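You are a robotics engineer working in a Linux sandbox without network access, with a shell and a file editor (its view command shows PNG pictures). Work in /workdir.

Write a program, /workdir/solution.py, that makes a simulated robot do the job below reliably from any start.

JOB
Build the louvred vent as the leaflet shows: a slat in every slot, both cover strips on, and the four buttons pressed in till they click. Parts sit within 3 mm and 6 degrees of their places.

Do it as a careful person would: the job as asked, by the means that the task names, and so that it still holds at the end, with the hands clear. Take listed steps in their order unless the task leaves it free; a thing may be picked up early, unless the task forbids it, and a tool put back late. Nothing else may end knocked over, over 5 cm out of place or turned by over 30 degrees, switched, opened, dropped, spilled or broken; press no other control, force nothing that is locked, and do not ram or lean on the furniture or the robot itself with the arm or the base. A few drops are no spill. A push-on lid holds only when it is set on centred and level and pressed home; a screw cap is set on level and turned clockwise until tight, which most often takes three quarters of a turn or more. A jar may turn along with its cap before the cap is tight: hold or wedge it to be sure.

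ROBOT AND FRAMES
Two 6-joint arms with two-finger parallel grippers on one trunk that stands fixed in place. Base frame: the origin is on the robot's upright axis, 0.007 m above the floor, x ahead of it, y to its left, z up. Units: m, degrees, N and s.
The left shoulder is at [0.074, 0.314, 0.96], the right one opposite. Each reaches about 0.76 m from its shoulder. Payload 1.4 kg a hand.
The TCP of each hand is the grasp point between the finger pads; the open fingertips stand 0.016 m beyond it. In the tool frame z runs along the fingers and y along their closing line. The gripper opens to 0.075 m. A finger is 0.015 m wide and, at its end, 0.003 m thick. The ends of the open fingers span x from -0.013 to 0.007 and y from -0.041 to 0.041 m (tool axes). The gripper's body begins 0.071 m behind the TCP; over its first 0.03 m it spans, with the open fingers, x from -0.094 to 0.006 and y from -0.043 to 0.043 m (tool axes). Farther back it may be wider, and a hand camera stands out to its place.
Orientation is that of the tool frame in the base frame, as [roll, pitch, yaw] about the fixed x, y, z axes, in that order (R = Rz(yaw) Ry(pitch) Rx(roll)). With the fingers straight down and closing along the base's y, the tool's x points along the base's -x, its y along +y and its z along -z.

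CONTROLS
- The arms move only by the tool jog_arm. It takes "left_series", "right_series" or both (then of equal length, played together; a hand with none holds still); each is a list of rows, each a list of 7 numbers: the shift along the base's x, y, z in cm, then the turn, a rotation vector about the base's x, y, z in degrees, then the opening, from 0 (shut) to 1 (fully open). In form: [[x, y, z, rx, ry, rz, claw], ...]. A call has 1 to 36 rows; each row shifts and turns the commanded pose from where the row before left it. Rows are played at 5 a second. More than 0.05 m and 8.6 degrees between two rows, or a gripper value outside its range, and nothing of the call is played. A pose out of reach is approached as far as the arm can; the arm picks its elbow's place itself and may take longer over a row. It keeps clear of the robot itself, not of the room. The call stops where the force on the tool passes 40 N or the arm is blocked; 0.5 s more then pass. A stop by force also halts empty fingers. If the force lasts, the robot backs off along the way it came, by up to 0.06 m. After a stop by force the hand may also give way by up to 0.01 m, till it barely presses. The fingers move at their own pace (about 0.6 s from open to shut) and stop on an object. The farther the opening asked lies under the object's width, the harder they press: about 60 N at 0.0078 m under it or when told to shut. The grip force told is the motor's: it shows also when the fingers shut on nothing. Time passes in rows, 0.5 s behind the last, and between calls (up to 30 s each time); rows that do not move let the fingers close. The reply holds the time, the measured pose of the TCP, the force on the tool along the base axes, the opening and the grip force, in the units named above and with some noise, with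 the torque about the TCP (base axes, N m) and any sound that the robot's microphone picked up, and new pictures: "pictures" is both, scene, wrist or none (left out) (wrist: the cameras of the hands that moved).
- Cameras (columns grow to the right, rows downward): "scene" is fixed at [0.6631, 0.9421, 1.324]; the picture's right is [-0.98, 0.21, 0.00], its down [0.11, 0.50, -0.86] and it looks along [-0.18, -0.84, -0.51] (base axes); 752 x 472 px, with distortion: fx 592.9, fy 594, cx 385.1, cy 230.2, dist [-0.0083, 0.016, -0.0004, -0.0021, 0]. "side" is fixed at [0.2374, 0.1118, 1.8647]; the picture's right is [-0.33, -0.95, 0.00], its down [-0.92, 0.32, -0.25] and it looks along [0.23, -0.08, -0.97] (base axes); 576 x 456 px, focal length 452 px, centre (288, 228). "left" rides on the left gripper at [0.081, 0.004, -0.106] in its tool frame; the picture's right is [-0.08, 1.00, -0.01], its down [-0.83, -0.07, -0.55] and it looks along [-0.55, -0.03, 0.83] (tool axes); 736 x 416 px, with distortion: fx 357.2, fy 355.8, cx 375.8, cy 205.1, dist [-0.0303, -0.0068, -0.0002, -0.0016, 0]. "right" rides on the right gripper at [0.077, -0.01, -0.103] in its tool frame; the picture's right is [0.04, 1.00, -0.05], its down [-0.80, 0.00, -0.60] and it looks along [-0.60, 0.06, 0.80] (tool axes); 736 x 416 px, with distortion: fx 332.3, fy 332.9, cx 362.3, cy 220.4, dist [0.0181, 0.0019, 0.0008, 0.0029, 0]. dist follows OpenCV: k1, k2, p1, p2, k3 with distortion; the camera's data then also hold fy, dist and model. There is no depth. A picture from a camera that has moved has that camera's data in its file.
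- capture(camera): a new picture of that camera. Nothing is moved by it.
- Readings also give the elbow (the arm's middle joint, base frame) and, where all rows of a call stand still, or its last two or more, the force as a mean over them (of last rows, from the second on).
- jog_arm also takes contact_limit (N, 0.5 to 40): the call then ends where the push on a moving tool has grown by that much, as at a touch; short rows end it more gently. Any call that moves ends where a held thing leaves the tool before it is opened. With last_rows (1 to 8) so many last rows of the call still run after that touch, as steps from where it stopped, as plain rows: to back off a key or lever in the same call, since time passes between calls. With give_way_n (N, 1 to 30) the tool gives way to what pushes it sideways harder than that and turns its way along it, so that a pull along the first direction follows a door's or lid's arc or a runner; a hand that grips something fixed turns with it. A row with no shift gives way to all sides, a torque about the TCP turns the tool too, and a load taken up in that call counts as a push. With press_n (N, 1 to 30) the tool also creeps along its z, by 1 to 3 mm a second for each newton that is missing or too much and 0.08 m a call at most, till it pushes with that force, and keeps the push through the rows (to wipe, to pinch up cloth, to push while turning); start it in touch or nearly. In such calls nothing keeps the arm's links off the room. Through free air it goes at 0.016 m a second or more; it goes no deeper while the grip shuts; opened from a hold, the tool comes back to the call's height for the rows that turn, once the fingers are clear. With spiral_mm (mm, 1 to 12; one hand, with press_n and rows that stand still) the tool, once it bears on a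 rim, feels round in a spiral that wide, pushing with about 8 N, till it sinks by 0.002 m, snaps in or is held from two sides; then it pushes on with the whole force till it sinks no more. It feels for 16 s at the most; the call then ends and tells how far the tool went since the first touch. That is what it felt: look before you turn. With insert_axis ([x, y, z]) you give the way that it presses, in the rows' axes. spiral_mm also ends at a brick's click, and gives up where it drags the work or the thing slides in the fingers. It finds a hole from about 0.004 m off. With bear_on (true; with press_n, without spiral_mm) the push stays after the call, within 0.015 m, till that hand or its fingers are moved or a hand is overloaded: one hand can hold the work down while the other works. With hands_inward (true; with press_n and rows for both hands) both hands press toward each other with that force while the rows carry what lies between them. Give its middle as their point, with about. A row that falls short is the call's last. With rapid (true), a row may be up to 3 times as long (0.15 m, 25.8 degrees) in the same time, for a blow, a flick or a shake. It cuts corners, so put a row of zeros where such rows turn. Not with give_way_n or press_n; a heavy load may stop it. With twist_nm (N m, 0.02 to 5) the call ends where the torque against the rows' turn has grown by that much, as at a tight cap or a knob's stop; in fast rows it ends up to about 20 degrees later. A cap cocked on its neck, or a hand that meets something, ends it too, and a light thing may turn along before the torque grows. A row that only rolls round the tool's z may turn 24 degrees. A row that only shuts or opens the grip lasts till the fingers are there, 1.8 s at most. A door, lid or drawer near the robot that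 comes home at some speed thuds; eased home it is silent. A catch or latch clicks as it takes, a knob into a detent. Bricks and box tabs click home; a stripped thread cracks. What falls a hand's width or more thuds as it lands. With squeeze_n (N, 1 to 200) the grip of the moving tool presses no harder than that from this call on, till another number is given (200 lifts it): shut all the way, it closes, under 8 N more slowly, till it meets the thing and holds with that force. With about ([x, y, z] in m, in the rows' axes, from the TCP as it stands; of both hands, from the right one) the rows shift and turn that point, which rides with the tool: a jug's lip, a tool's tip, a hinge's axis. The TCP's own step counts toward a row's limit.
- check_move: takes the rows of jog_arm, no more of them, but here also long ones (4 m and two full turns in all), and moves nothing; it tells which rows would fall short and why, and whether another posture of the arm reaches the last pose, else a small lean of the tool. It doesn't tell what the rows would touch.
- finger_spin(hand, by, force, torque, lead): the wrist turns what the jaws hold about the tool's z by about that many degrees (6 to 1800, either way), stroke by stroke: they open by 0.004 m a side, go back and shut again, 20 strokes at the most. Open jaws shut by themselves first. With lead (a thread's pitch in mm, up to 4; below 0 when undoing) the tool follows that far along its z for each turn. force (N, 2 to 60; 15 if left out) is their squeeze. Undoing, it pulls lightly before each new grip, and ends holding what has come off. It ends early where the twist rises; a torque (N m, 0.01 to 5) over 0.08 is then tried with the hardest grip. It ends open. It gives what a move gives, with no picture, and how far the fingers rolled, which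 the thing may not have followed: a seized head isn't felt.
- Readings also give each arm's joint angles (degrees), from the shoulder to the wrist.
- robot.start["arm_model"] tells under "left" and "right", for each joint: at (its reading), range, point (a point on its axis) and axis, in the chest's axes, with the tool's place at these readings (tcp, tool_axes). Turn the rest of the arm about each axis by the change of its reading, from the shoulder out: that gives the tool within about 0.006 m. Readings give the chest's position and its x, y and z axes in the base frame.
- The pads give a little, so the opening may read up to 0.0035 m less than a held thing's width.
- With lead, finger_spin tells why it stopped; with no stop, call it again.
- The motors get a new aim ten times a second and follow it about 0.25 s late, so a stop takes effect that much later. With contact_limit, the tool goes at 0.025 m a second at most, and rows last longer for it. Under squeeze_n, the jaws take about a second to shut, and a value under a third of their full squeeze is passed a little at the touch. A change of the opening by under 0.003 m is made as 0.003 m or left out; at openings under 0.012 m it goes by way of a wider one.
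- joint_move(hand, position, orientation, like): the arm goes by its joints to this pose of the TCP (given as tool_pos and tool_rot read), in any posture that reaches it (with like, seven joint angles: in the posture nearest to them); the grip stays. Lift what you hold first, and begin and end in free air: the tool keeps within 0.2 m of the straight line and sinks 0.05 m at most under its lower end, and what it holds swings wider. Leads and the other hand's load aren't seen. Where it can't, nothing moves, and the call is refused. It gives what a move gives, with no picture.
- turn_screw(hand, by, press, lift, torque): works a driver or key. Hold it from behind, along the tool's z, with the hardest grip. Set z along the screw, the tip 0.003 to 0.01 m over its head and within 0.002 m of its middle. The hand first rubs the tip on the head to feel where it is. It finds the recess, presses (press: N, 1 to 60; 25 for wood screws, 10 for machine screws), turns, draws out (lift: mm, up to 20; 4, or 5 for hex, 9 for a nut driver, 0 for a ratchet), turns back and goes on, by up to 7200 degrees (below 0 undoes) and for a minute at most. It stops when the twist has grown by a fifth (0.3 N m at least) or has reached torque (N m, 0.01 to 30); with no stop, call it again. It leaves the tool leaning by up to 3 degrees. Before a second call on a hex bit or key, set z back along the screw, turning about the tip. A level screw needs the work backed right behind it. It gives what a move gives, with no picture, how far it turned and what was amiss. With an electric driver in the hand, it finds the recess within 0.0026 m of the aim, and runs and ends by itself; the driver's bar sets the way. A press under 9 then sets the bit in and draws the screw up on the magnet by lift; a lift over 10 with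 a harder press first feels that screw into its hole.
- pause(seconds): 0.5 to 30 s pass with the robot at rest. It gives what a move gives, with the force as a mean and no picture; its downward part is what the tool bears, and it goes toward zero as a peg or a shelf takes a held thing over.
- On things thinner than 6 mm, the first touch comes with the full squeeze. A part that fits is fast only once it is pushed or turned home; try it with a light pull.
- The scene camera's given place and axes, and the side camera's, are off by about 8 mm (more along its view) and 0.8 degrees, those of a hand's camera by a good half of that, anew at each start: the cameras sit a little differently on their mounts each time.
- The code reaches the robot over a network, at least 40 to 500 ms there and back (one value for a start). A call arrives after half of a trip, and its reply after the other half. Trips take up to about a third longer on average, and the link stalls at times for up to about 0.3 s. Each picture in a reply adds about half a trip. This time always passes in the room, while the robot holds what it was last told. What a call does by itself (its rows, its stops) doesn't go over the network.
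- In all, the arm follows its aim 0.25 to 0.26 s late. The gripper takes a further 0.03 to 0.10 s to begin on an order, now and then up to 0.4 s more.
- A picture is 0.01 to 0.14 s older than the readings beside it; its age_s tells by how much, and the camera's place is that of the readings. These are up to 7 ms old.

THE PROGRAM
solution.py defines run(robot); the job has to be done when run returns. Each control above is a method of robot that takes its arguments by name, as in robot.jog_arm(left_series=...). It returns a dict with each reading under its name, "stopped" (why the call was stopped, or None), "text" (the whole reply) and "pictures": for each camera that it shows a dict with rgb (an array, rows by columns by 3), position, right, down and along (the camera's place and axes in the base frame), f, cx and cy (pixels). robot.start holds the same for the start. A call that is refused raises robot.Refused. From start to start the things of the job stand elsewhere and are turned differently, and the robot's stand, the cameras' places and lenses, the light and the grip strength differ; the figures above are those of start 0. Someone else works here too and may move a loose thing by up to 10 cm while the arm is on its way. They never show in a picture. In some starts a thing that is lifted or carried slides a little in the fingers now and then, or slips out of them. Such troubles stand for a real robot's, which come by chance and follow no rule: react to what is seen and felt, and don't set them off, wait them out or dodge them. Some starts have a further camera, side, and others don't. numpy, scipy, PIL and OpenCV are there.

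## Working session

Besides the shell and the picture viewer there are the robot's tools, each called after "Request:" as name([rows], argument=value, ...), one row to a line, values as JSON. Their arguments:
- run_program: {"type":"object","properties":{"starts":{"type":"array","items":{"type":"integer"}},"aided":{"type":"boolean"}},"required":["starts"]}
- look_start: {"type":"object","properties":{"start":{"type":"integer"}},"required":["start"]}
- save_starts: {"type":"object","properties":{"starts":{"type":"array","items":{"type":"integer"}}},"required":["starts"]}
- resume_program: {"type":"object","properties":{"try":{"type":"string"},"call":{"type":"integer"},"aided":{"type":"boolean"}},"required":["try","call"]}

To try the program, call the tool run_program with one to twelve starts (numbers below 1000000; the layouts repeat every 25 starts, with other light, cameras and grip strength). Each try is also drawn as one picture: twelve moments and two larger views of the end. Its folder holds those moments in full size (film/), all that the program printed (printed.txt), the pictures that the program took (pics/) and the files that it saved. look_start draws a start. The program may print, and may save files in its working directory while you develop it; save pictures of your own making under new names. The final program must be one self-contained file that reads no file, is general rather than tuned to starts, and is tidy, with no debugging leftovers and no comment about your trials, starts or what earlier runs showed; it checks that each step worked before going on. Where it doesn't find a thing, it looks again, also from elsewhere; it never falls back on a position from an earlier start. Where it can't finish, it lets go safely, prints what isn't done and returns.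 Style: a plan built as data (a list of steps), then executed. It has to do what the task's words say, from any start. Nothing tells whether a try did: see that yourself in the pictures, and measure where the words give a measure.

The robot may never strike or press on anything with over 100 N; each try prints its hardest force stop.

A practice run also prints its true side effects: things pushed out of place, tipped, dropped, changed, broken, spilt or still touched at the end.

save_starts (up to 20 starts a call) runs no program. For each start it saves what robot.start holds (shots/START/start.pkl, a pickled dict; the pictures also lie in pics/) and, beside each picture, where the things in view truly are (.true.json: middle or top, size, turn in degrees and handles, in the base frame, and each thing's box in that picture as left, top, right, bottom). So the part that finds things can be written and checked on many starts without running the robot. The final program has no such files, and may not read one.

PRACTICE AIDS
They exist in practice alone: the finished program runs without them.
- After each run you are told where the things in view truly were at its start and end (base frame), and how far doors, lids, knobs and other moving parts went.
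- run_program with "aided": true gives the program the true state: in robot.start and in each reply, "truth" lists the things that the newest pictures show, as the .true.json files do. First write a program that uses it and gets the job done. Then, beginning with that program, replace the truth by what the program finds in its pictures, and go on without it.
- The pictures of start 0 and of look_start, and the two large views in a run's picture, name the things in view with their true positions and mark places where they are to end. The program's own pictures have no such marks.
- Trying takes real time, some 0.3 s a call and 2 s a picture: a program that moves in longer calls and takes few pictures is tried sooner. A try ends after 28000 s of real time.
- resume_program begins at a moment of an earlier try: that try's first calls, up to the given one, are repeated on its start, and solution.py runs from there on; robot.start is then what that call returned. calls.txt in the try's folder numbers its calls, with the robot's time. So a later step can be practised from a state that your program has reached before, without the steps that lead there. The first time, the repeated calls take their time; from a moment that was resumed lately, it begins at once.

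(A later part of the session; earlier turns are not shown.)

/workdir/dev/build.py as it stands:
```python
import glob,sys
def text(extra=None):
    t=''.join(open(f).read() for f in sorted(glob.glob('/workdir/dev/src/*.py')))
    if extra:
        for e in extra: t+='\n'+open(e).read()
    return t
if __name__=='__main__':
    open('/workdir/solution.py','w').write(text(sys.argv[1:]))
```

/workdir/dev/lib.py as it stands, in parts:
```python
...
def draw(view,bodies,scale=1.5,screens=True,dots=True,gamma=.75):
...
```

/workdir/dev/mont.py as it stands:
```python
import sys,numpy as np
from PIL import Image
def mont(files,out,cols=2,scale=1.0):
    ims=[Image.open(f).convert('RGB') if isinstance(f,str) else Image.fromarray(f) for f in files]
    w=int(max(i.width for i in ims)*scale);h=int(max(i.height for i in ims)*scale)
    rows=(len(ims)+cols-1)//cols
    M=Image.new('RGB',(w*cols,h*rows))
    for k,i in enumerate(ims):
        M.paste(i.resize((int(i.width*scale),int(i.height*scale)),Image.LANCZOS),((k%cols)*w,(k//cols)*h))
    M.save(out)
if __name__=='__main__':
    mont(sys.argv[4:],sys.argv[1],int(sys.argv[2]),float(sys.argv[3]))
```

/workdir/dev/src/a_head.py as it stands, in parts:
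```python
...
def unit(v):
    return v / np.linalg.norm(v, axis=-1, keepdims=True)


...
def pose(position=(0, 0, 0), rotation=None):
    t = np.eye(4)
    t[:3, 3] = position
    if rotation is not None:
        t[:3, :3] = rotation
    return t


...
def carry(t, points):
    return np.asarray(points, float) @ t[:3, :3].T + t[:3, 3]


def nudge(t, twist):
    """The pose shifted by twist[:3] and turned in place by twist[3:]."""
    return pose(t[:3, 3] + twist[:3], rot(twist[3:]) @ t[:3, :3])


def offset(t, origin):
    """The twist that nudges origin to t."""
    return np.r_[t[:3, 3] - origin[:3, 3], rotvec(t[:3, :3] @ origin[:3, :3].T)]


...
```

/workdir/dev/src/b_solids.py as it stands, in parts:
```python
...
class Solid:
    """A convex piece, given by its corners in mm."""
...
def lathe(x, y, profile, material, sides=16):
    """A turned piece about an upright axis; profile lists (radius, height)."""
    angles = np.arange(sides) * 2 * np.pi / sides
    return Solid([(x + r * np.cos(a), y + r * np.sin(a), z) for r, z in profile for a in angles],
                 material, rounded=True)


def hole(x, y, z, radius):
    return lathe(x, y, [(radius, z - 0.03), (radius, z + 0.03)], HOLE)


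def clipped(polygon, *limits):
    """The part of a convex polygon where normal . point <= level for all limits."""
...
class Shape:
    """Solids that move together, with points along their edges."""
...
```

View /tmp/m.png

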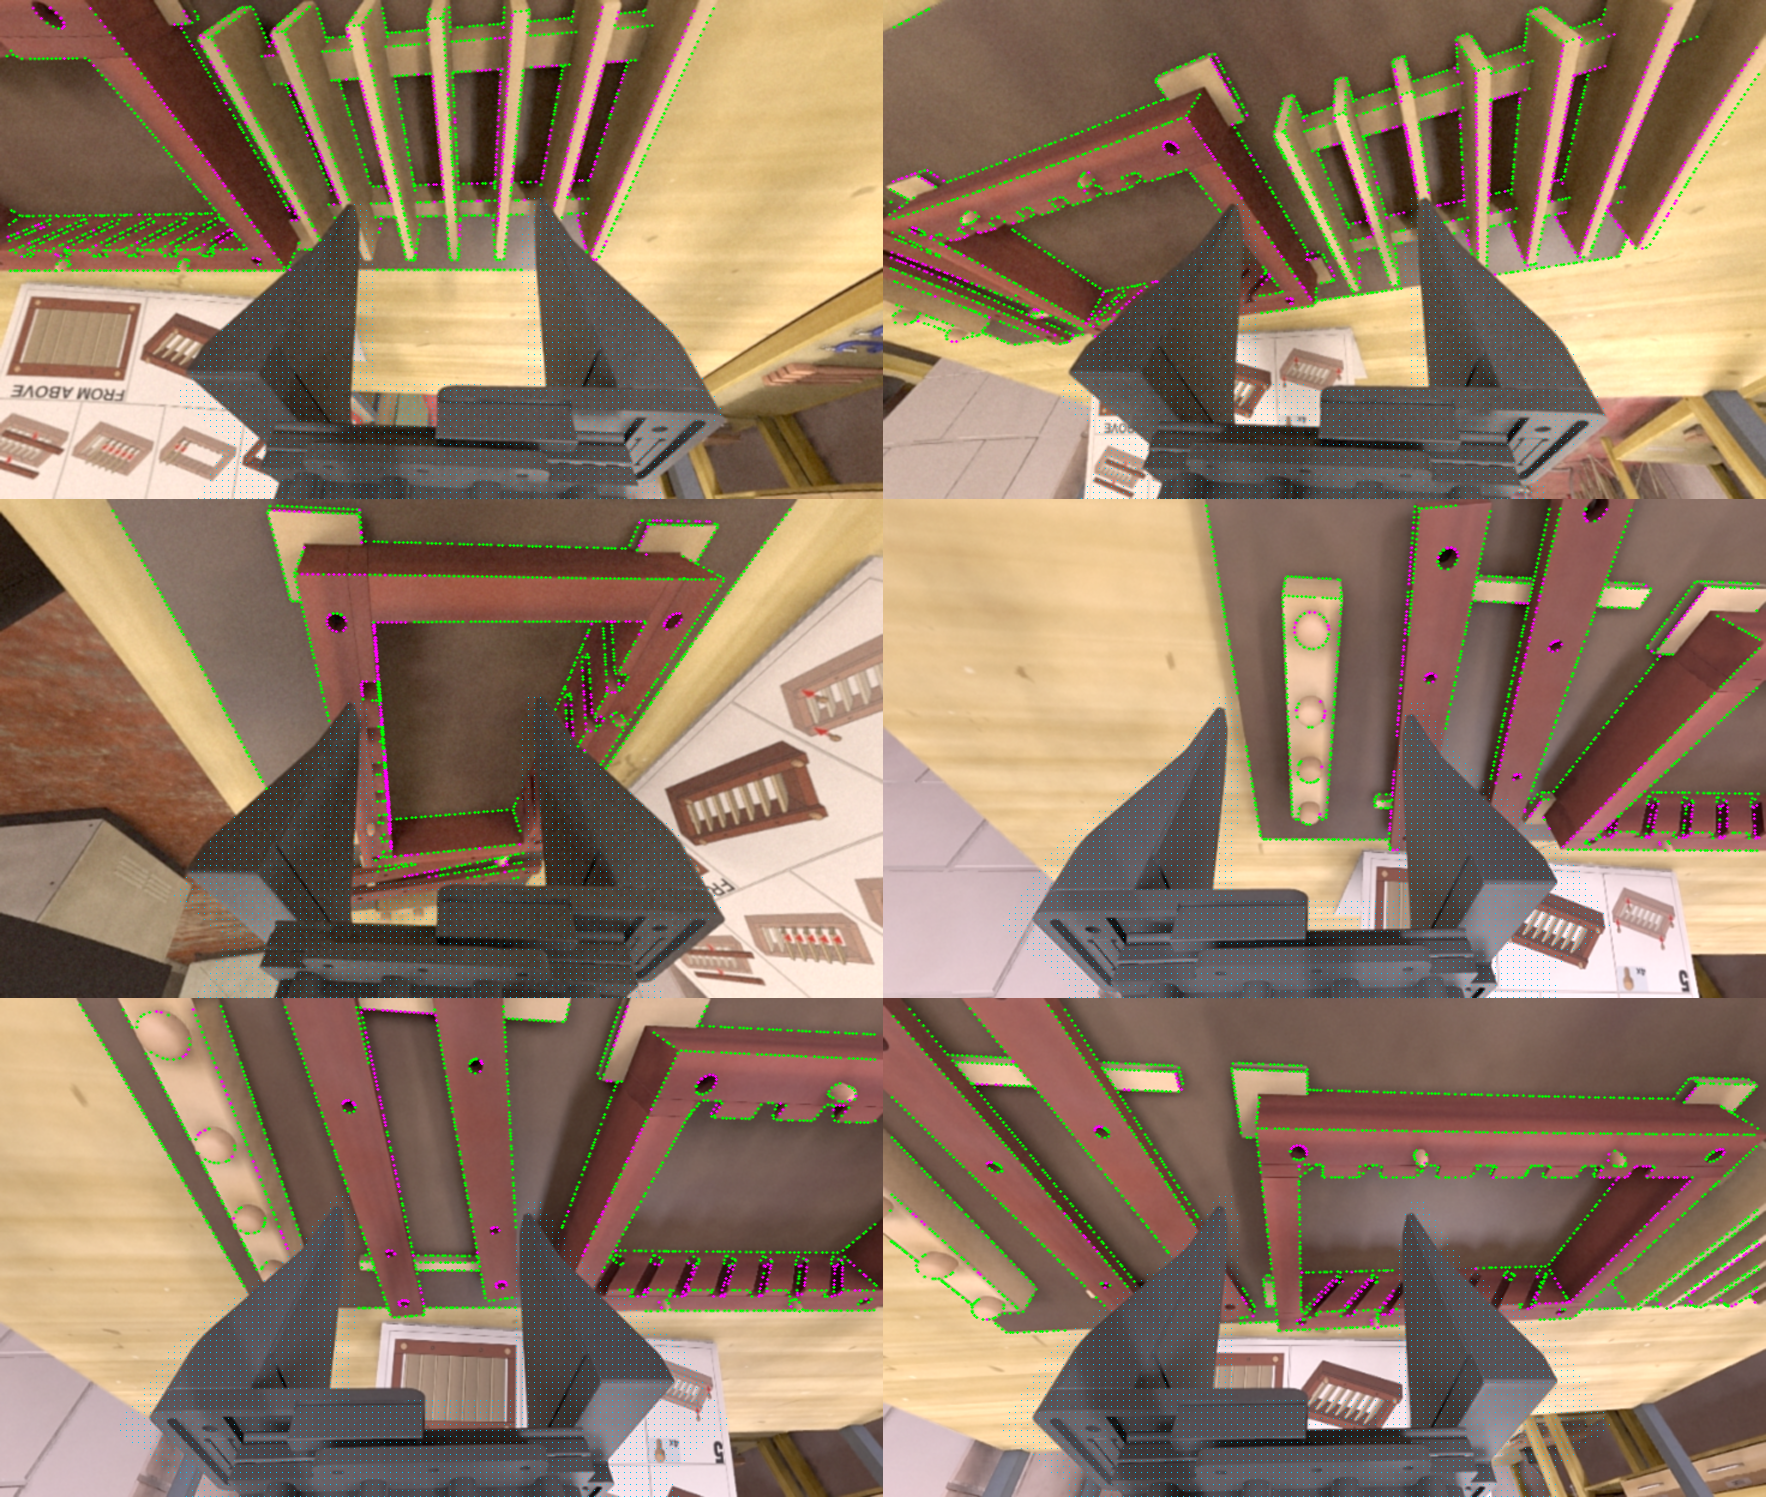

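```bash
cd /workdir; cat > dev/src/c_parts.py <<'E'

# ---------------------------------------------------------------- the kit
# Sizes in mm. The jig's axes: origin on the board under the frame's middle,
# x along the slats away from the robot, y to the left, z up.

PIXEL_CENTRE = 0.5
FRAME_TOP = 41.8
SLOT_ANGLE = 49.5 * DEG
SLOT_DOWN = np.array([0, np.cos(SLOT_ANGLE), -np.sin(SLOT_ANGLE)])
SLOT_FACE = np.array([0, np.sin(SLOT_ANGLE), np.cos(SLOT_ANGLE)])
SLOT_MIDDLES = [np.array([0, 32.0 * k - 0.2, 22.7]) for k in range(-3, 4)]
SLAT_SIZE = np.array([148.6, 6.4, 41.4])
STRIP_SIZE = np.array([29.8, 276.0, 9.6])
RAIL_X, PIN_Y, BUTTON_Y = 82.0, 55.0, 118.0
BUTTON_STEM = 19.0


def frame_solids():
    face, down = SLOT_FACE[1:], SLOT_DOWN[1:]
    outline = [(-138, 0), (138, 0), (138, FRAME_TOP), (-138, FRAME_TOP)]
    walls = [middle[1:] @ face for middle in SLOT_MIDDLES] + [1e3]
    teeth = [clipped(outline, (face, walls[0] - 3.85))]
    for k, middle in enumerate(SLOT_MIDDLES):
        lower, upper = walls[k] - 3.85, walls[k] + 3.85
        lip = (upper - FRAME_TOP * face[1]) / face[0] + 2.3
        teeth.append(clipped(outline, (-face, -upper), (face, walls[k + 1] - 3.85), ((-1, 0), -lip)))
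        teeth.append(clipped(outline, (face, upper), (-face, -lower), (-down, -(middle[1:] @ down + 21))))
    solids = []
    for s in (-1, 1):
        solids.append(box((s * 75.1, s * 95), (-138, 138), (0, FRAME_TOP), RED))
        solids.append(box((-67.1, 67.1), (s * 118.2, s * 138), (0, FRAME_TOP), RED))
        solids += [Solid([(s * x, y, z) for x in (67.1, 75.1) for y, z in tooth], RED) for tooth in teeth]
        for t in (-1, 1):
            solids.append(hole(s * RAIL_X, t * BUTTON_Y, FRAME_TOP, 4.3))
            pin = [(3, FRAME_TOP), (3, FRAME_TOP + 5.3), (1.2, FRAME_TOP + 9.3)]
            solids.append(lathe(s * RAIL_X, t * PIN_Y, pin, BEECH, 12))
    return solids


def jig_solids():
    solids = [box((-170, 149.5), (-400, 400), (-20, 0), BOARD),
              box((-260, 260), (-480, 480), (-40, -20), TABLE),
              box((-99.5, 79.5), (-366, -338.6), (0, 24), PALE)]
    for s in (-1, 1):
        solids += [box((s * 69.8, s * 107.5), (t * 112.8, t * 150.5), (0, 7.8), PALE) for t in (-1, 1)]
        solids.append(box((s * 43.1, s * 56.9), (167.5, 388.5), (0, 19.4), PALE))
        solids.append(box((s * 90 - 15, s * 90 - 5), (-295, -178), (0, 7.8), PALE))
    return solids


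def strip_solids():
    x, y, z = STRIP_SIZE / 2
    return [box((-x, x), (-y, y), (-z, z), RED)] + [
        hole(0, t * along, s * z, radius) for s in (-1, 1) for t in (-1, 1)
        for along, radius in ((BUTTON_Y, 4.55), (PIN_Y, 3.3))]


def button_solids():
    """A button about the middle of its head, stem down."""
    head = [(8.2 * np.cos(a), 8.2 * np.sin(a)) for a in np.radians([-40, -20, 0, 20, 40, 60, 80])]
    stem = [(4, -5), (4, -22), (2.5, -25)]
    return [lathe(0, 0, head, BEECH, 20), lathe(0, 0, stem, BEECH, 12)]


def gripper_solids(gap):
    """The gripper in the tool's axes, a little larger than it is."""
    solids = [box((-96, 10), (-48, 48), (-130, -65), ROBOT), box((-78, -10), (-34, 34), (-250, -130), ROBOT),
              box((62, 104), (-28, 28), (-150, -112), ROBOT)]
    tip = [(x, y, 19) for x in (-15, 10) for y in (-3, 4)]
    waist = [(x, y, -18) for x in (-48, 10) for y in (-3, 10.5)]
    root = [(x, y, z) for x, z in ((11, -50), (-80, -50), (11, -72), (-96, -72)) for y in (-3, 28)]
    for s in (-1, 1):
        solids += [Solid([(x, s * (gap / MM / 2 + y), z) for x, y, z in part], ROBOT)
                   for part in (tip + waist, waist + root)]
    return solids


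FRAME = Shape(frame_solids())
JIG = Shape(jig_solids())
SLAT = Shape([box(*np.outer(SLAT_SIZE / 2, (-1, 1)), PALE)])
STRIP = Shape(strip_solids())
BUTTON = Shape(button_solids(), 1 * MM)

RACK_PLACES = [pose(np.array([0, 182.2 + 32 * k, 26.8]) * MM) for k in range(7)]
SLOT_PLACES = [pose(middle * MM, np.c_[X, SLOT_FACE, -SLOT_DOWN]) for middle in SLOT_MIDDLES]
BLOCK_PLACES = [pose(np.array([x, -352.3, 29]) * MM) for x in (-85, -35, 15, 65)]

E
cat > dev/src/e_arm.py <<'E'

# ---------------------------------------------------------------- arms

JOINTS = [0, 1, 3, 4, 5, 6]
FULL_GAP = 0.075
SLACK = np.array([0.2, 0.45, 0.45, 0.4, 0.25, 0.2]) * DEG
STIFFNESS = np.array([80.0, 80.0, 80.0, 40.0, 20.0, 20.0])
DOWN = np.diag([-1.0, 1.0, -1.0])


class Arm:
    """One arm's kinematics, its readings, and what it was last told."""

    def __init__(self, name, start):
        self.name = name
        model = start["arm_model"][name]
        chest = pose(start["chest position"], Rotation.from_matrix(np.array(start["chest axes"]).T).as_matrix())
        self.rest = np.radians(model["at"])[JOINTS]
        self.limits = np.radians(model["range"])[JOINTS]
        self.points = carry(chest, np.array(model["point"])[JOINTS])
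        self.axes = unit(np.array(model["axis"])[JOINTS]) @ chest[:3, :3].T
        self.rest_tool = chest @ pose(model["tcp"], Rotation.from_matrix(np.array(model["tool_axes"]).T).as_matrix())
        self.read(start)
        self.aim = self.joints.copy()
        self.lag = np.zeros(6)
        self.claw = min(1.0, self.gap / FULL_GAP)

    def read(self, reply):
        turn = Rotation.from_euler("xyz", reply[self.name + "_tool_rot"], degrees=True).as_matrix()
        self.tool = pose(reply[self.name + "_tool_pos"], turn)
        self.joints = self.solve(self.tool, np.radians(reply[self.name + "_joint angles"])[JOINTS], -5 * DEG)[0]
        self.gap = reply[self.name + "_finger_gap"]
        self.force = np.array(reply.get(self.name + "_mean force", reply[self.name + "_ft_force"]), float)

    def chain(self, joints):
        """The tool's pose, and a point and the direction of each joint's axis."""
        link, points, axes = np.eye(4), [], []
        for point, axis, angle in zip(self.points, self.axes, joints - self.rest):
            points.append(carry(link, point))
            axes.append(link[:3, :3] @ axis)
            turn = rot(axis * angle)
            link = link @ pose(point - turn @ point, turn)
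        return link @ self.rest_tool, np.array(points), np.array(axes)

    def forward(self, joints):
        return self.chain(joints)[0]

    def jacobian(self, joints):
        tool, points, axes = self.chain(joints)
        return tool, np.c_[np.cross(axes, tool[:3, 3] - points), axes].T

    def solve(self, tool, joints, margin=1 * DEG):
        """The joints nearest to reaching a pose, and by how much they miss it."""
        scale = np.array([1, 1, 1, 0.2, 0.2, 0.2])
        for _ in range(40):
            here, jacobian = self.jacobian(joints)
            error = offset(tool, here) * scale
            if np.linalg.norm(error) < 1e-5:
                break
            jacobian = jacobian * scale[:, None]
            step = np.linalg.solve(jacobian.T @ jacobian + 1e-5 * np.eye(6), jacobian.T @ error)
            step *= min(1, 0.4 / np.abs(step).max())
            joints = np.clip(joints + step, self.limits[:, 0] + margin, self.limits[:, 1] - margin)
        return joints, np.linalg.norm(error)

    def rows_to(self, joints, claw, pace):
        """Rows that lead the aim to these joints, starting and ending gently."""
        marks = [self.forward(self.aim + (joints - self.aim) * s) for s in np.linspace(0, 1, 7)]
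        moves = np.array([offset(b, a) for a, b in zip(marks, marks[1:])])
        need = 6 * max(np.linalg.norm(moves[:, :3], axis=1).max() / (0.04 * pace),
                       np.linalg.norm(moves[:, 3:], axis=1).max() / (7.5 * DEG * pace))
        count = int(np.ceil(need + 1e-9))
        shares = np.ones(count) if count < 3 else np.r_[0.35, 0.7, np.ones(count - 2), 0.65, 0.3]
        marks = [self.forward(self.aim + (joints - self.aim) * s) for s in np.r_[0, np.cumsum(shares) / shares.sum()]]
        self.aim = joints
        rows = [np.r_[offset(b, a) * np.repeat([100, 1 / DEG], 3), claw] for a, b in zip(marks, marks[1:])]
        return [row.tolist() for row in rows]

E
cat > /tmp/t1.py <<'E'
import pickle
def run(robot):
    A={h:Arm(h,robot.start) for h in('left','right')}
    tr=robot.start['truth'];sl=[t for t in tr if 'slat' in t['name']];bt=[t for t in tr if 'button' in t['name']]
    a=np.mean([t['centre'] for t in sl],0);b=np.mean([t['centre'] for t in bt],0)
    yaw=np.arctan2(-(a-b)[0],(a-b)[1])-np.arctan2(-10,630.5)
    F=pose(a-rot(Z*yaw)@[0,.2782,.0268],rot(Z*yaw))
    log=[]
    def call(arm,rows,pic='none'):
        for i in range(0,len(rows),36):
            r=robot.jog_arm(**{arm.name+'_series':rows[i:i+36]},pictures=pic if i+36>=len(rows) else 'none')
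        for x in A.values(): x.read(r)
        r['aim']=arm.aim.copy();r['h']=arm.name;r['F']=F;log.append(r)
        if r['stopped'] or 'reach' in r['text']: print(r['text'])
        return r
    def O(yaw=0,pitch=0,roll=0): return rot(X*roll*DEG)@rot(Z*yaw*DEG)@rot(-Y*pitch*DEG)@DOWN
    def go(h,p,R,pic='wrist',claw=1,base=False):
        arm=A[h];T=pose(p,R) if base else F@pose(p,R)
        q,e=arm.solve(T,arm.joints,3*DEG)
        if e>.03: print('skip',h,p,e);return
        return call(arm,arm.rows_to(q,claw,1)+[[0]*6+[claw]],pic)
    go('left',[.37,.17,.97],O(-10,5),base=True)
    go('left',[-.02,.37,.10],O(0,22))
    go('left',[-.02,.28,.10],O(0,22))
    go('left',[-.02,.19,.10],O(0,28))
    go('left',[-.05,.15,.16],O(-90,25))
    go('left',[-.07,.08,.15],O(-70,35))
    go('left',[-.08,.12,.10],O(-20,15))
    go('left',[.08,.12,.11],O(-20,38))
    go('left',[-.10,.10,.2],O(0,15,-40))
    go('left',[.3,.42,.98],O(0,5),'none',base=True)
    go('right',[.37,-.17,.97],O(10,5),base=True)
    go('right',[-.01,-.24,.10],O(0,20))
    go('right',[-.08,-.35,.09],O(0,10))
    go('right',[.06,-.35,.09],O(0,35))
    go('right',[-.01,-.14,.11],O(0,15,40))
    go('right',[-.01,.05,.11],O(0,25,40))
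    go('right',[-.08,-.02,.13],O(90,25))
    go('right',[-.08,-.12,.11],O(20,15))
    go('right',[.08,-.12,.11],O(20,38))
    pickle.dump((robot.start,log),open('log.pkl','wb'))
    if abs(F[1,3]+.018)<.003:
        for R in (O(0,20),O(20,20,30)):
            go('right',[-.0,-.03,.1],R,'none',0)
            go('right',[-.0,-.03,.024],R,'none',0)
            arm=A['right']
            for i in range(10):
                q,e=arm.solve(nudge(arm.forward(arm.aim),np.r_[0,0,-.005,0,0,0]),arm.aim)
                r=call(arm,arm.rows_to(q,0,.2)+[[0]*7]*3);r['press']=1
                if np.linalg.norm(arm.force)>25 or r['stopped']: break
            go('right',[-.0,-.03,.1],R,'none',0)
    pickle.dump((robot.start,log),open('log.pkl','wb'))
E
python3 dev/build.py /tmp/t1.py
```

```text
(no output)
```

Request:
run_program(starts=[5,0,10,2,7,19], aided=true)

```text
start 5: the program ran to its end; ended at 93 s after 45 calls; force stops 0; side effects: none; picture: runs/007_start5/film.png
truly, at the start (base frame, m): louvre slat middle [0.565, 0.356, 0.78], turned 90.0 degrees; louvre slat middle [0.565, 0.324, 0.78], turned 90.0 degrees; louvre slat middle [0.565, 0.292, 0.78], turned 90.0 degrees; louvre slat middle [0.565, 0.26, 0.78], turned 90.0 degrees; louvre slat middle [0.565, 0.228, 0.78], turned 90.0 degrees; louvre slat middle [0.565, 0.196, 0.78], turned 90.0 degrees; louvre slat middle [0.565, 0.164, 0.78], turned 90.0 degrees; cover strip middle [0.542, -0.225, 0.766], turned -167.0 degrees; cover strip middle [0.566, -0.294, 0.766], turned -173.0 degrees; beech button middle [0.48, -0.37, 0.772], turned -174.0 degrees; beech button middle [0.53, -0.37, 0.772], turned -72.0 degrees; beech button middle [0.58, -0.37, 0.772], turned 54.0 degrees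; beech button middle [0.63, -0.37, 0.772], turned 19.0 degrees
truly, at the end (base frame, m): louvre slat middle [0.565, 0.356, 0.78], turned 90.0 degrees; louvre slat middle [0.565, 0.324, 0.78], turned 90.0 degrees; louvre slat middle [0.565, 0.292, 0.78], turned 90.0 degrees; louvre slat middle [0.565, 0.26, 0.78], turned 90.0 degrees; louvre slat middle [0.565, 0.228, 0.78], turned 90.0 degrees; louvre slat middle [0.565, 0.196, 0.78], turned 90.0 degrees; louvre slat middle [0.565, 0.164, 0.78], turned 90.0 degrees; cover strip middle [0.542, -0.225, 0.766], turned -167.0 degrees; cover strip middle [0.566, -0.294, 0.766], turned -173.0 degrees; beech button middle [0.48, -0.37, 0.772], turned -174.0 degrees; beech button middle [0.53, -0.37, 0.772], turned -72.0 degrees; beech button middle [0.58, -0.37, 0.772], turned 54.0 degrees; beech button middle [0.63, -0.37, 0.772], turned 19.0 degrees; louvre frame middle [0.565, -0.018, 0.778], turned -90.0 degrees; louvre jig board middle [0.555, -0.018, 0.754], turned -90.0 degrees; louvre leaflet middle [0.884, -0.11, 0.866], turned -97.0 degrees

start 0: the program ran to its end; ended at 48 s after 18 calls; force stops 0; side effects: none; picture: runs/007_start0/film.png
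truly, at the start (base frame, m): louvre slat middle [0.496, 0.471, 0.77], turned 96.0 degrees; louvre slat middle [0.5, 0.439, 0.77], turned 96.0 degrees; louvre slat middle [0.503, 0.407, 0.77], turned 96.0 degrees; louvre slat middle [0.507, 0.375, 0.77], turned 96.0 degrees; louvre slat middle [0.51, 0.343, 0.77], turned 96.0 degrees; louvre slat middle [0.514, 0.312, 0.77], turned 96.0 degrees; louvre slat middle [0.517, 0.28, 0.77], turned 96.0 degrees; cover strip middle [0.562, -0.108, 0.756], turned -170.0 degrees; cover strip middle [0.554, -0.192, 0.756], turned -170.0 degrees; beech button middle [0.491, -0.26, 0.762], turned 94.0 degrees; beech button middle [0.54, -0.255, 0.762], turned -25.0 degrees; beech button middle [0.59, -0.249, 0.762], turned -38.0 degrees; beech button middle [0.64, -0.244, 0.762], turned -54.0 degrees
truly, at the end (base frame, m): louvre slat middle [0.496, 0.471, 0.77], turned 96.0 degrees; louvre slat middle [0.5, 0.439, 0.77], turned 96.0 degrees; louvre slat middle [0.503, 0.407, 0.77], turned 96.0 degrees; louvre slat middle [0.507, 0.375, 0.77], turned 96.0 degrees; louvre slat middle [0.51, 0.343, 0.77], turned 96.0 degrees; louvre slat middle [0.514, 0.312, 0.77], turned 96.0 degrees; louvre slat middle [0.517, 0.28, 0.77], turned 96.0 degrees; cover strip middle [0.562, -0.108, 0.756], turned -170.0 degrees; cover strip middle [0.554, -0.192, 0.756], turned -170.0 degrees; beech button middle [0.491, -0.26, 0.762], turned 94.0 degrees; beech button middle [0.54, -0.255, 0.762], turned -25.0 degrees; beech button middle [0.59, -0.249, 0.762], turned -38.0 degrees; beech button middle [0.64, -0.244, 0.762], turned -54.0 degrees; louvre frame middle [0.537, 0.099, 0.768], turned -84.0 degrees; louvre jig board middle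 [0.527, 0.098, 0.744], turned -84.0 degrees; louvre leaflet middle [0.867, 0.023, 0.855], turned -76.0 degrees
skip right [-0.08, -0.02, 0.13] 0.37356267463023407

start 10: the program ran to its end; ended at 57 s after 19 calls; force stops 0; side effects: none; picture: runs/007_start10/film.png
truly, at the start (base frame, m): louvre slat middle [0.563, 0.245, 0.773], turned 89.0 degrees; louvre slat middle [0.562, 0.213, 0.773], turned 89.0 degrees; louvre slat middle [0.561, 0.181, 0.773], turned 89.0 degrees; louvre slat middle [0.56, 0.149, 0.773], turned 89.0 degrees; louvre slat middle [0.559, 0.117, 0.773], turned 89.0 degrees; louvre slat middle [0.559, 0.085, 0.773], turned 89.0 degrees; louvre slat middle [0.558, 0.053, 0.773], turned 89.0 degrees; cover strip middle [0.541, -0.323, 0.759], turned 170.0 degrees; cover strip middle [0.55, -0.399, 0.759], turned 175.0 degrees; beech button middle [0.459, -0.479, 0.765], turned 86.0 degrees; beech button middle [0.509, -0.48, 0.765], turned -12.0 degrees; beech button middle [0.559, -0.481, 0.765], turned 64.0 degrees; beech button middle [0.609, -0.483, 0.765], turned 35.0 degrees; louvre frame middle [0.553, -0.129, 0.771], turned -91.0 degrees; louvre jig board middle [0.543, -0.129, 0.747], turned -91.0 degrees
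truly, at the end (base frame, m): louvre slat middle [0.563, 0.245, 0.773], turned 89.0 degrees; louvre slat middle [0.562, 0.213, 0.773], turned 89.0 degrees; louvre slat middle [0.561, 0.181, 0.773], turned 89.0 degrees; louvre slat middle [0.56, 0.149, 0.773], turned 89.0 degrees; louvre slat middle [0.559, 0.117, 0.773], turned 89.0 degrees; louvre slat middle [0.559, 0.085, 0.773], turned 89.0 degrees; louvre slat middle [0.558, 0.053, 0.773], turned 89.0 degrees; cover strip middle [0.541, -0.323, 0.759], turned 170.0 degrees; cover strip middle [0.55, -0.399, 0.759], turned 175.0 degrees; beech button middle [0.459, -0.479, 0.765], turned 86.0 degrees; beech button middle [0.509, -0.48, 0.765], turned -12.0 degrees; beech button middle [0.559, -0.481, 0.765], turned 64.0 degrees; beech button middle [0.609, -0.483, 0.765], turned 35.0 degrees; louvre frame middle [0.553, -0.129, 0.771], turned -91.0 degrees; louvre jig board middle [0.543, -0.129, 0.747], turned -91.0 degrees; green t-shirt middle [0.703, -0.133, 0.689], its own corners (two of the hem, then the upper outer ends) [[0.33, -0.372, 0.689], [0.342, 0.125, 0.689], [0.895, 0.224, 0.688], [0.876, -0.5, 0.688]], the middle of its top edge [1.016, -0.141, 0.689], 100% lying open

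start 2: the program ran to its end; ended at 52 s after 19 calls; force stops 0; side effects: none; picture: runs/007_start2/film.png
truly, at the start (base frame, m): louvre slat middle [0.535, 0.285, 0.782], turned 92.0 degrees; louvre slat middle [0.536, 0.253, 0.782], turned 92.0 degrees; louvre slat middle [0.537, 0.221, 0.782], turned 92.0 degrees; louvre slat middle [0.538, 0.189, 0.782], turned 92.0 degrees; louvre slat middle [0.539, 0.157, 0.782], turned 92.0 degrees; louvre slat middle [0.541, 0.125, 0.782], turned 92.0 degrees; louvre slat middle [0.542, 0.093, 0.782], turned 92.0 degrees; cover strip middle [0.529, -0.289, 0.768], turned 173.0 degrees; cover strip middle [0.523, -0.363, 0.768], turned -177.0 degrees; beech button middle [0.476, -0.443, 0.774], turned -140.0 degrees; beech button middle [0.526, -0.442, 0.774], turned 148.0 degrees; beech button middle [0.576, -0.44, 0.774], turned -162.0 degrees; beech button middle [0.626, -0.438, 0.774], turned 104.0 degrees
truly, at the end (base frame, m): louvre slat middle [0.535, 0.285, 0.782], turned 92.0 degrees; louvre slat middle [0.536, 0.253, 0.782], turned 92.0 degrees; louvre slat middle [0.537, 0.221, 0.782], turned 92.0 degrees; louvre slat middle [0.538, 0.189, 0.782], turned 92.0 degrees; louvre slat middle [0.539, 0.157, 0.782], turned 92.0 degrees; louvre slat middle [0.541, 0.125, 0.782], turned 92.0 degrees; louvre slat middle [0.542, 0.093, 0.782], turned 92.0 degrees; cover strip middle [0.529, -0.289, 0.768], turned 173.0 degrees; cover strip middle [0.523, -0.363, 0.768], turned -177.0 degrees; beech button middle [0.476, -0.443, 0.774], turned -140.0 degrees; beech button middle [0.526, -0.442, 0.774], turned 148.0 degrees; beech button middle [0.576, -0.44, 0.774], turned -162.0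 degrees; beech button middle [0.626, -0.438, 0.774], turned 104.0 degrees; louvre frame middle [0.548, -0.088, 0.78], turned -88.0 degrees; louvre jig board middle [0.538, -0.089, 0.756], turned -88.0 degrees; louvre leaflet middle [0.878, -0.087, 0.867], turned -87.0 degrees

start 7: the program ran to its end; ended at 62 s after 19 calls; force stops 0; side effects: none; picture: runs/007_start7/film.png
truly, at the start (base frame, m): louvre slat middle [0.545, 0.312, 0.777], turned 93.0 degrees; louvre slat middle [0.546, 0.28, 0.777], turned 93.0 degrees; louvre slat middle [0.548, 0.248, 0.777], turned 93.0 degrees; louvre slat middle [0.55, 0.216, 0.777], turned -86.0 degrees; louvre slat middle [0.552, 0.184, 0.777], turned 93.0 degrees; louvre slat middle [0.554, 0.152, 0.777], turned 93.0 degrees; louvre slat middle [0.556, 0.12, 0.777], turned -87.0 degrees; cover strip middle [0.583, -0.263, 0.763], turned -168.0 degrees; cover strip middle [0.579, -0.348, 0.763], turned -171.0 degrees; beech button middle [0.504, -0.418, 0.77], turned 15.0 degrees; beech button middle [0.554, -0.415, 0.77], turned 113.0 degrees; beech button middle [0.604, -0.412, 0.77], turned 172.0 degrees; beech button middle [0.654, -0.409, 0.77], turned 76.0 degrees
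truly, at the end (base frame, m): louvre slat middle [0.545, 0.312, 0.777], turned 93.0 degrees; louvre slat middle [0.546, 0.28, 0.777], turned 93.0 degrees; louvre slat middle [0.548, 0.248, 0.777], turned 93.0 degrees; louvre slat middle [0.55, 0.216, 0.777], turned -86.0 degrees; louvre slat middle [0.552, 0.184, 0.777], turned 93.0 degrees; louvre slat middle [0.554, 0.152, 0.777], turned 93.0 degrees; louvre slat middle [0.556, 0.12, 0.777], turned -87.0 degrees; cover strip middle [0.583, -0.263, 0.763], turned -168.0 degrees; cover strip middle [0.579, -0.348, 0.763], turned -171.0 degrees; beech button middle [0.504, -0.418, 0.77], turned 15.0 degrees; beech button middle [0.554, -0.415, 0.77], turned 113.0 degrees; beech button middle [0.604, -0.412, 0.77], turned 172.0 degrees; beech button middle [0.654, -0.409, 0.77], turned 76.0 degrees; louvre frame middle [0.567, -0.061, 0.776], turned -87.0 degrees; louvre jig board middle [0.557, -0.062, 0.752], turned -87.0 degrees; green t-shirt middle [0.717, -0.052, 0.693], its own corners (two of the hem, then the upper outer ends) [[0.366, -0.323, 0.693], [0.335, 0.174, 0.693], [0.877, 0.32, 0.693], [0.921, -0.403, 0.693]], the middle of its top edge [1.03, -0.033, 0.693], 100% lying open

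start 19: the program ran to its end; ended at 56 s after 19 calls; force stops 0; side effects: none; picture: runs/007_start19/film.png
truly, at the start (base frame, m): louvre slat middle [0.582, 0.362, 0.769], turned 86.0 degrees; louvre slat middle [0.58, 0.33, 0.769], turned 86.0 degrees; louvre slat middle [0.578, 0.298, 0.769], turned 86.0 degrees; louvre slat middle [0.576, 0.267, 0.769], turned 86.0 degrees; louvre slat middle [0.574, 0.235, 0.769], turned 86.0 degrees; louvre slat middle [0.572, 0.203, 0.769], turned 86.0 degrees; louvre slat middle [0.57, 0.171, 0.769], turned 86.0 degrees; cover strip middle [0.528, -0.203, 0.755], turned 180.0 degrees; cover strip middle [0.512, -0.265, 0.755], turned 6.0 degrees; beech button middle [0.453, -0.357, 0.762], turned 51.0 degrees; beech button middle [0.502, -0.36, 0.762], turned -25.0 degrees; beech button middle [0.552, -0.363, 0.762], turned 18.0 degrees; beech button middle [0.602, -0.366, 0.762], turned 94.0 degrees; louvre frame middle [0.559, -0.011, 0.768], turned -94.0 degrees; louvre jig board middle [0.549, -0.01, 0.744], turned -94.0 degrees
truly, at the end (base frame, m): louvre slat middle [0.582, 0.362, 0.769], turned 86.0 degrees; louvre slat middle [0.58, 0.33, 0.769], turned 86.0 degrees; louvre slat middle [0.578, 0.298, 0.769], turned 86.0 degrees; louvre slat middle [0.576, 0.267, 0.769], turned 86.0 degrees; louvre slat middle [0.574, 0.235, 0.769], turned 86.0 degrees; louvre slat middle [0.572, 0.203, 0.769], turned 86.0 degrees; louvre slat middle [0.57, 0.171, 0.769], turned 86.0 degrees; cover strip middle [0.528, -0.203, 0.755], turned 180.0 degrees; cover strip middle [0.512, -0.265, 0.755], turned 6.0 degrees; beech button middle [0.453, -0.357, 0.762], turned 51.0 degrees;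 beech button middle [0.502, -0.36, 0.762], turned -25.0 degrees; beech button middle [0.552, -0.363, 0.762], turned 18.0 degrees; beech button middle [0.602, -0.366, 0.762], turned 94.0 degrees; louvre frame middle [0.559, -0.011, 0.768], turned -94.0 degrees; louvre jig board middle [0.549, -0.01, 0.744], turned -94.0 degrees; louvre leaflet middle [0.884, -0.162, 0.855], turned -100.0 degrees
```

```bash
cd /workdir; ls runs
```

```text
002_start1
004_start5
005_start5
006_start5
007_start0
007_start10
007_start19
007_start2
007_start5
007_start7
```

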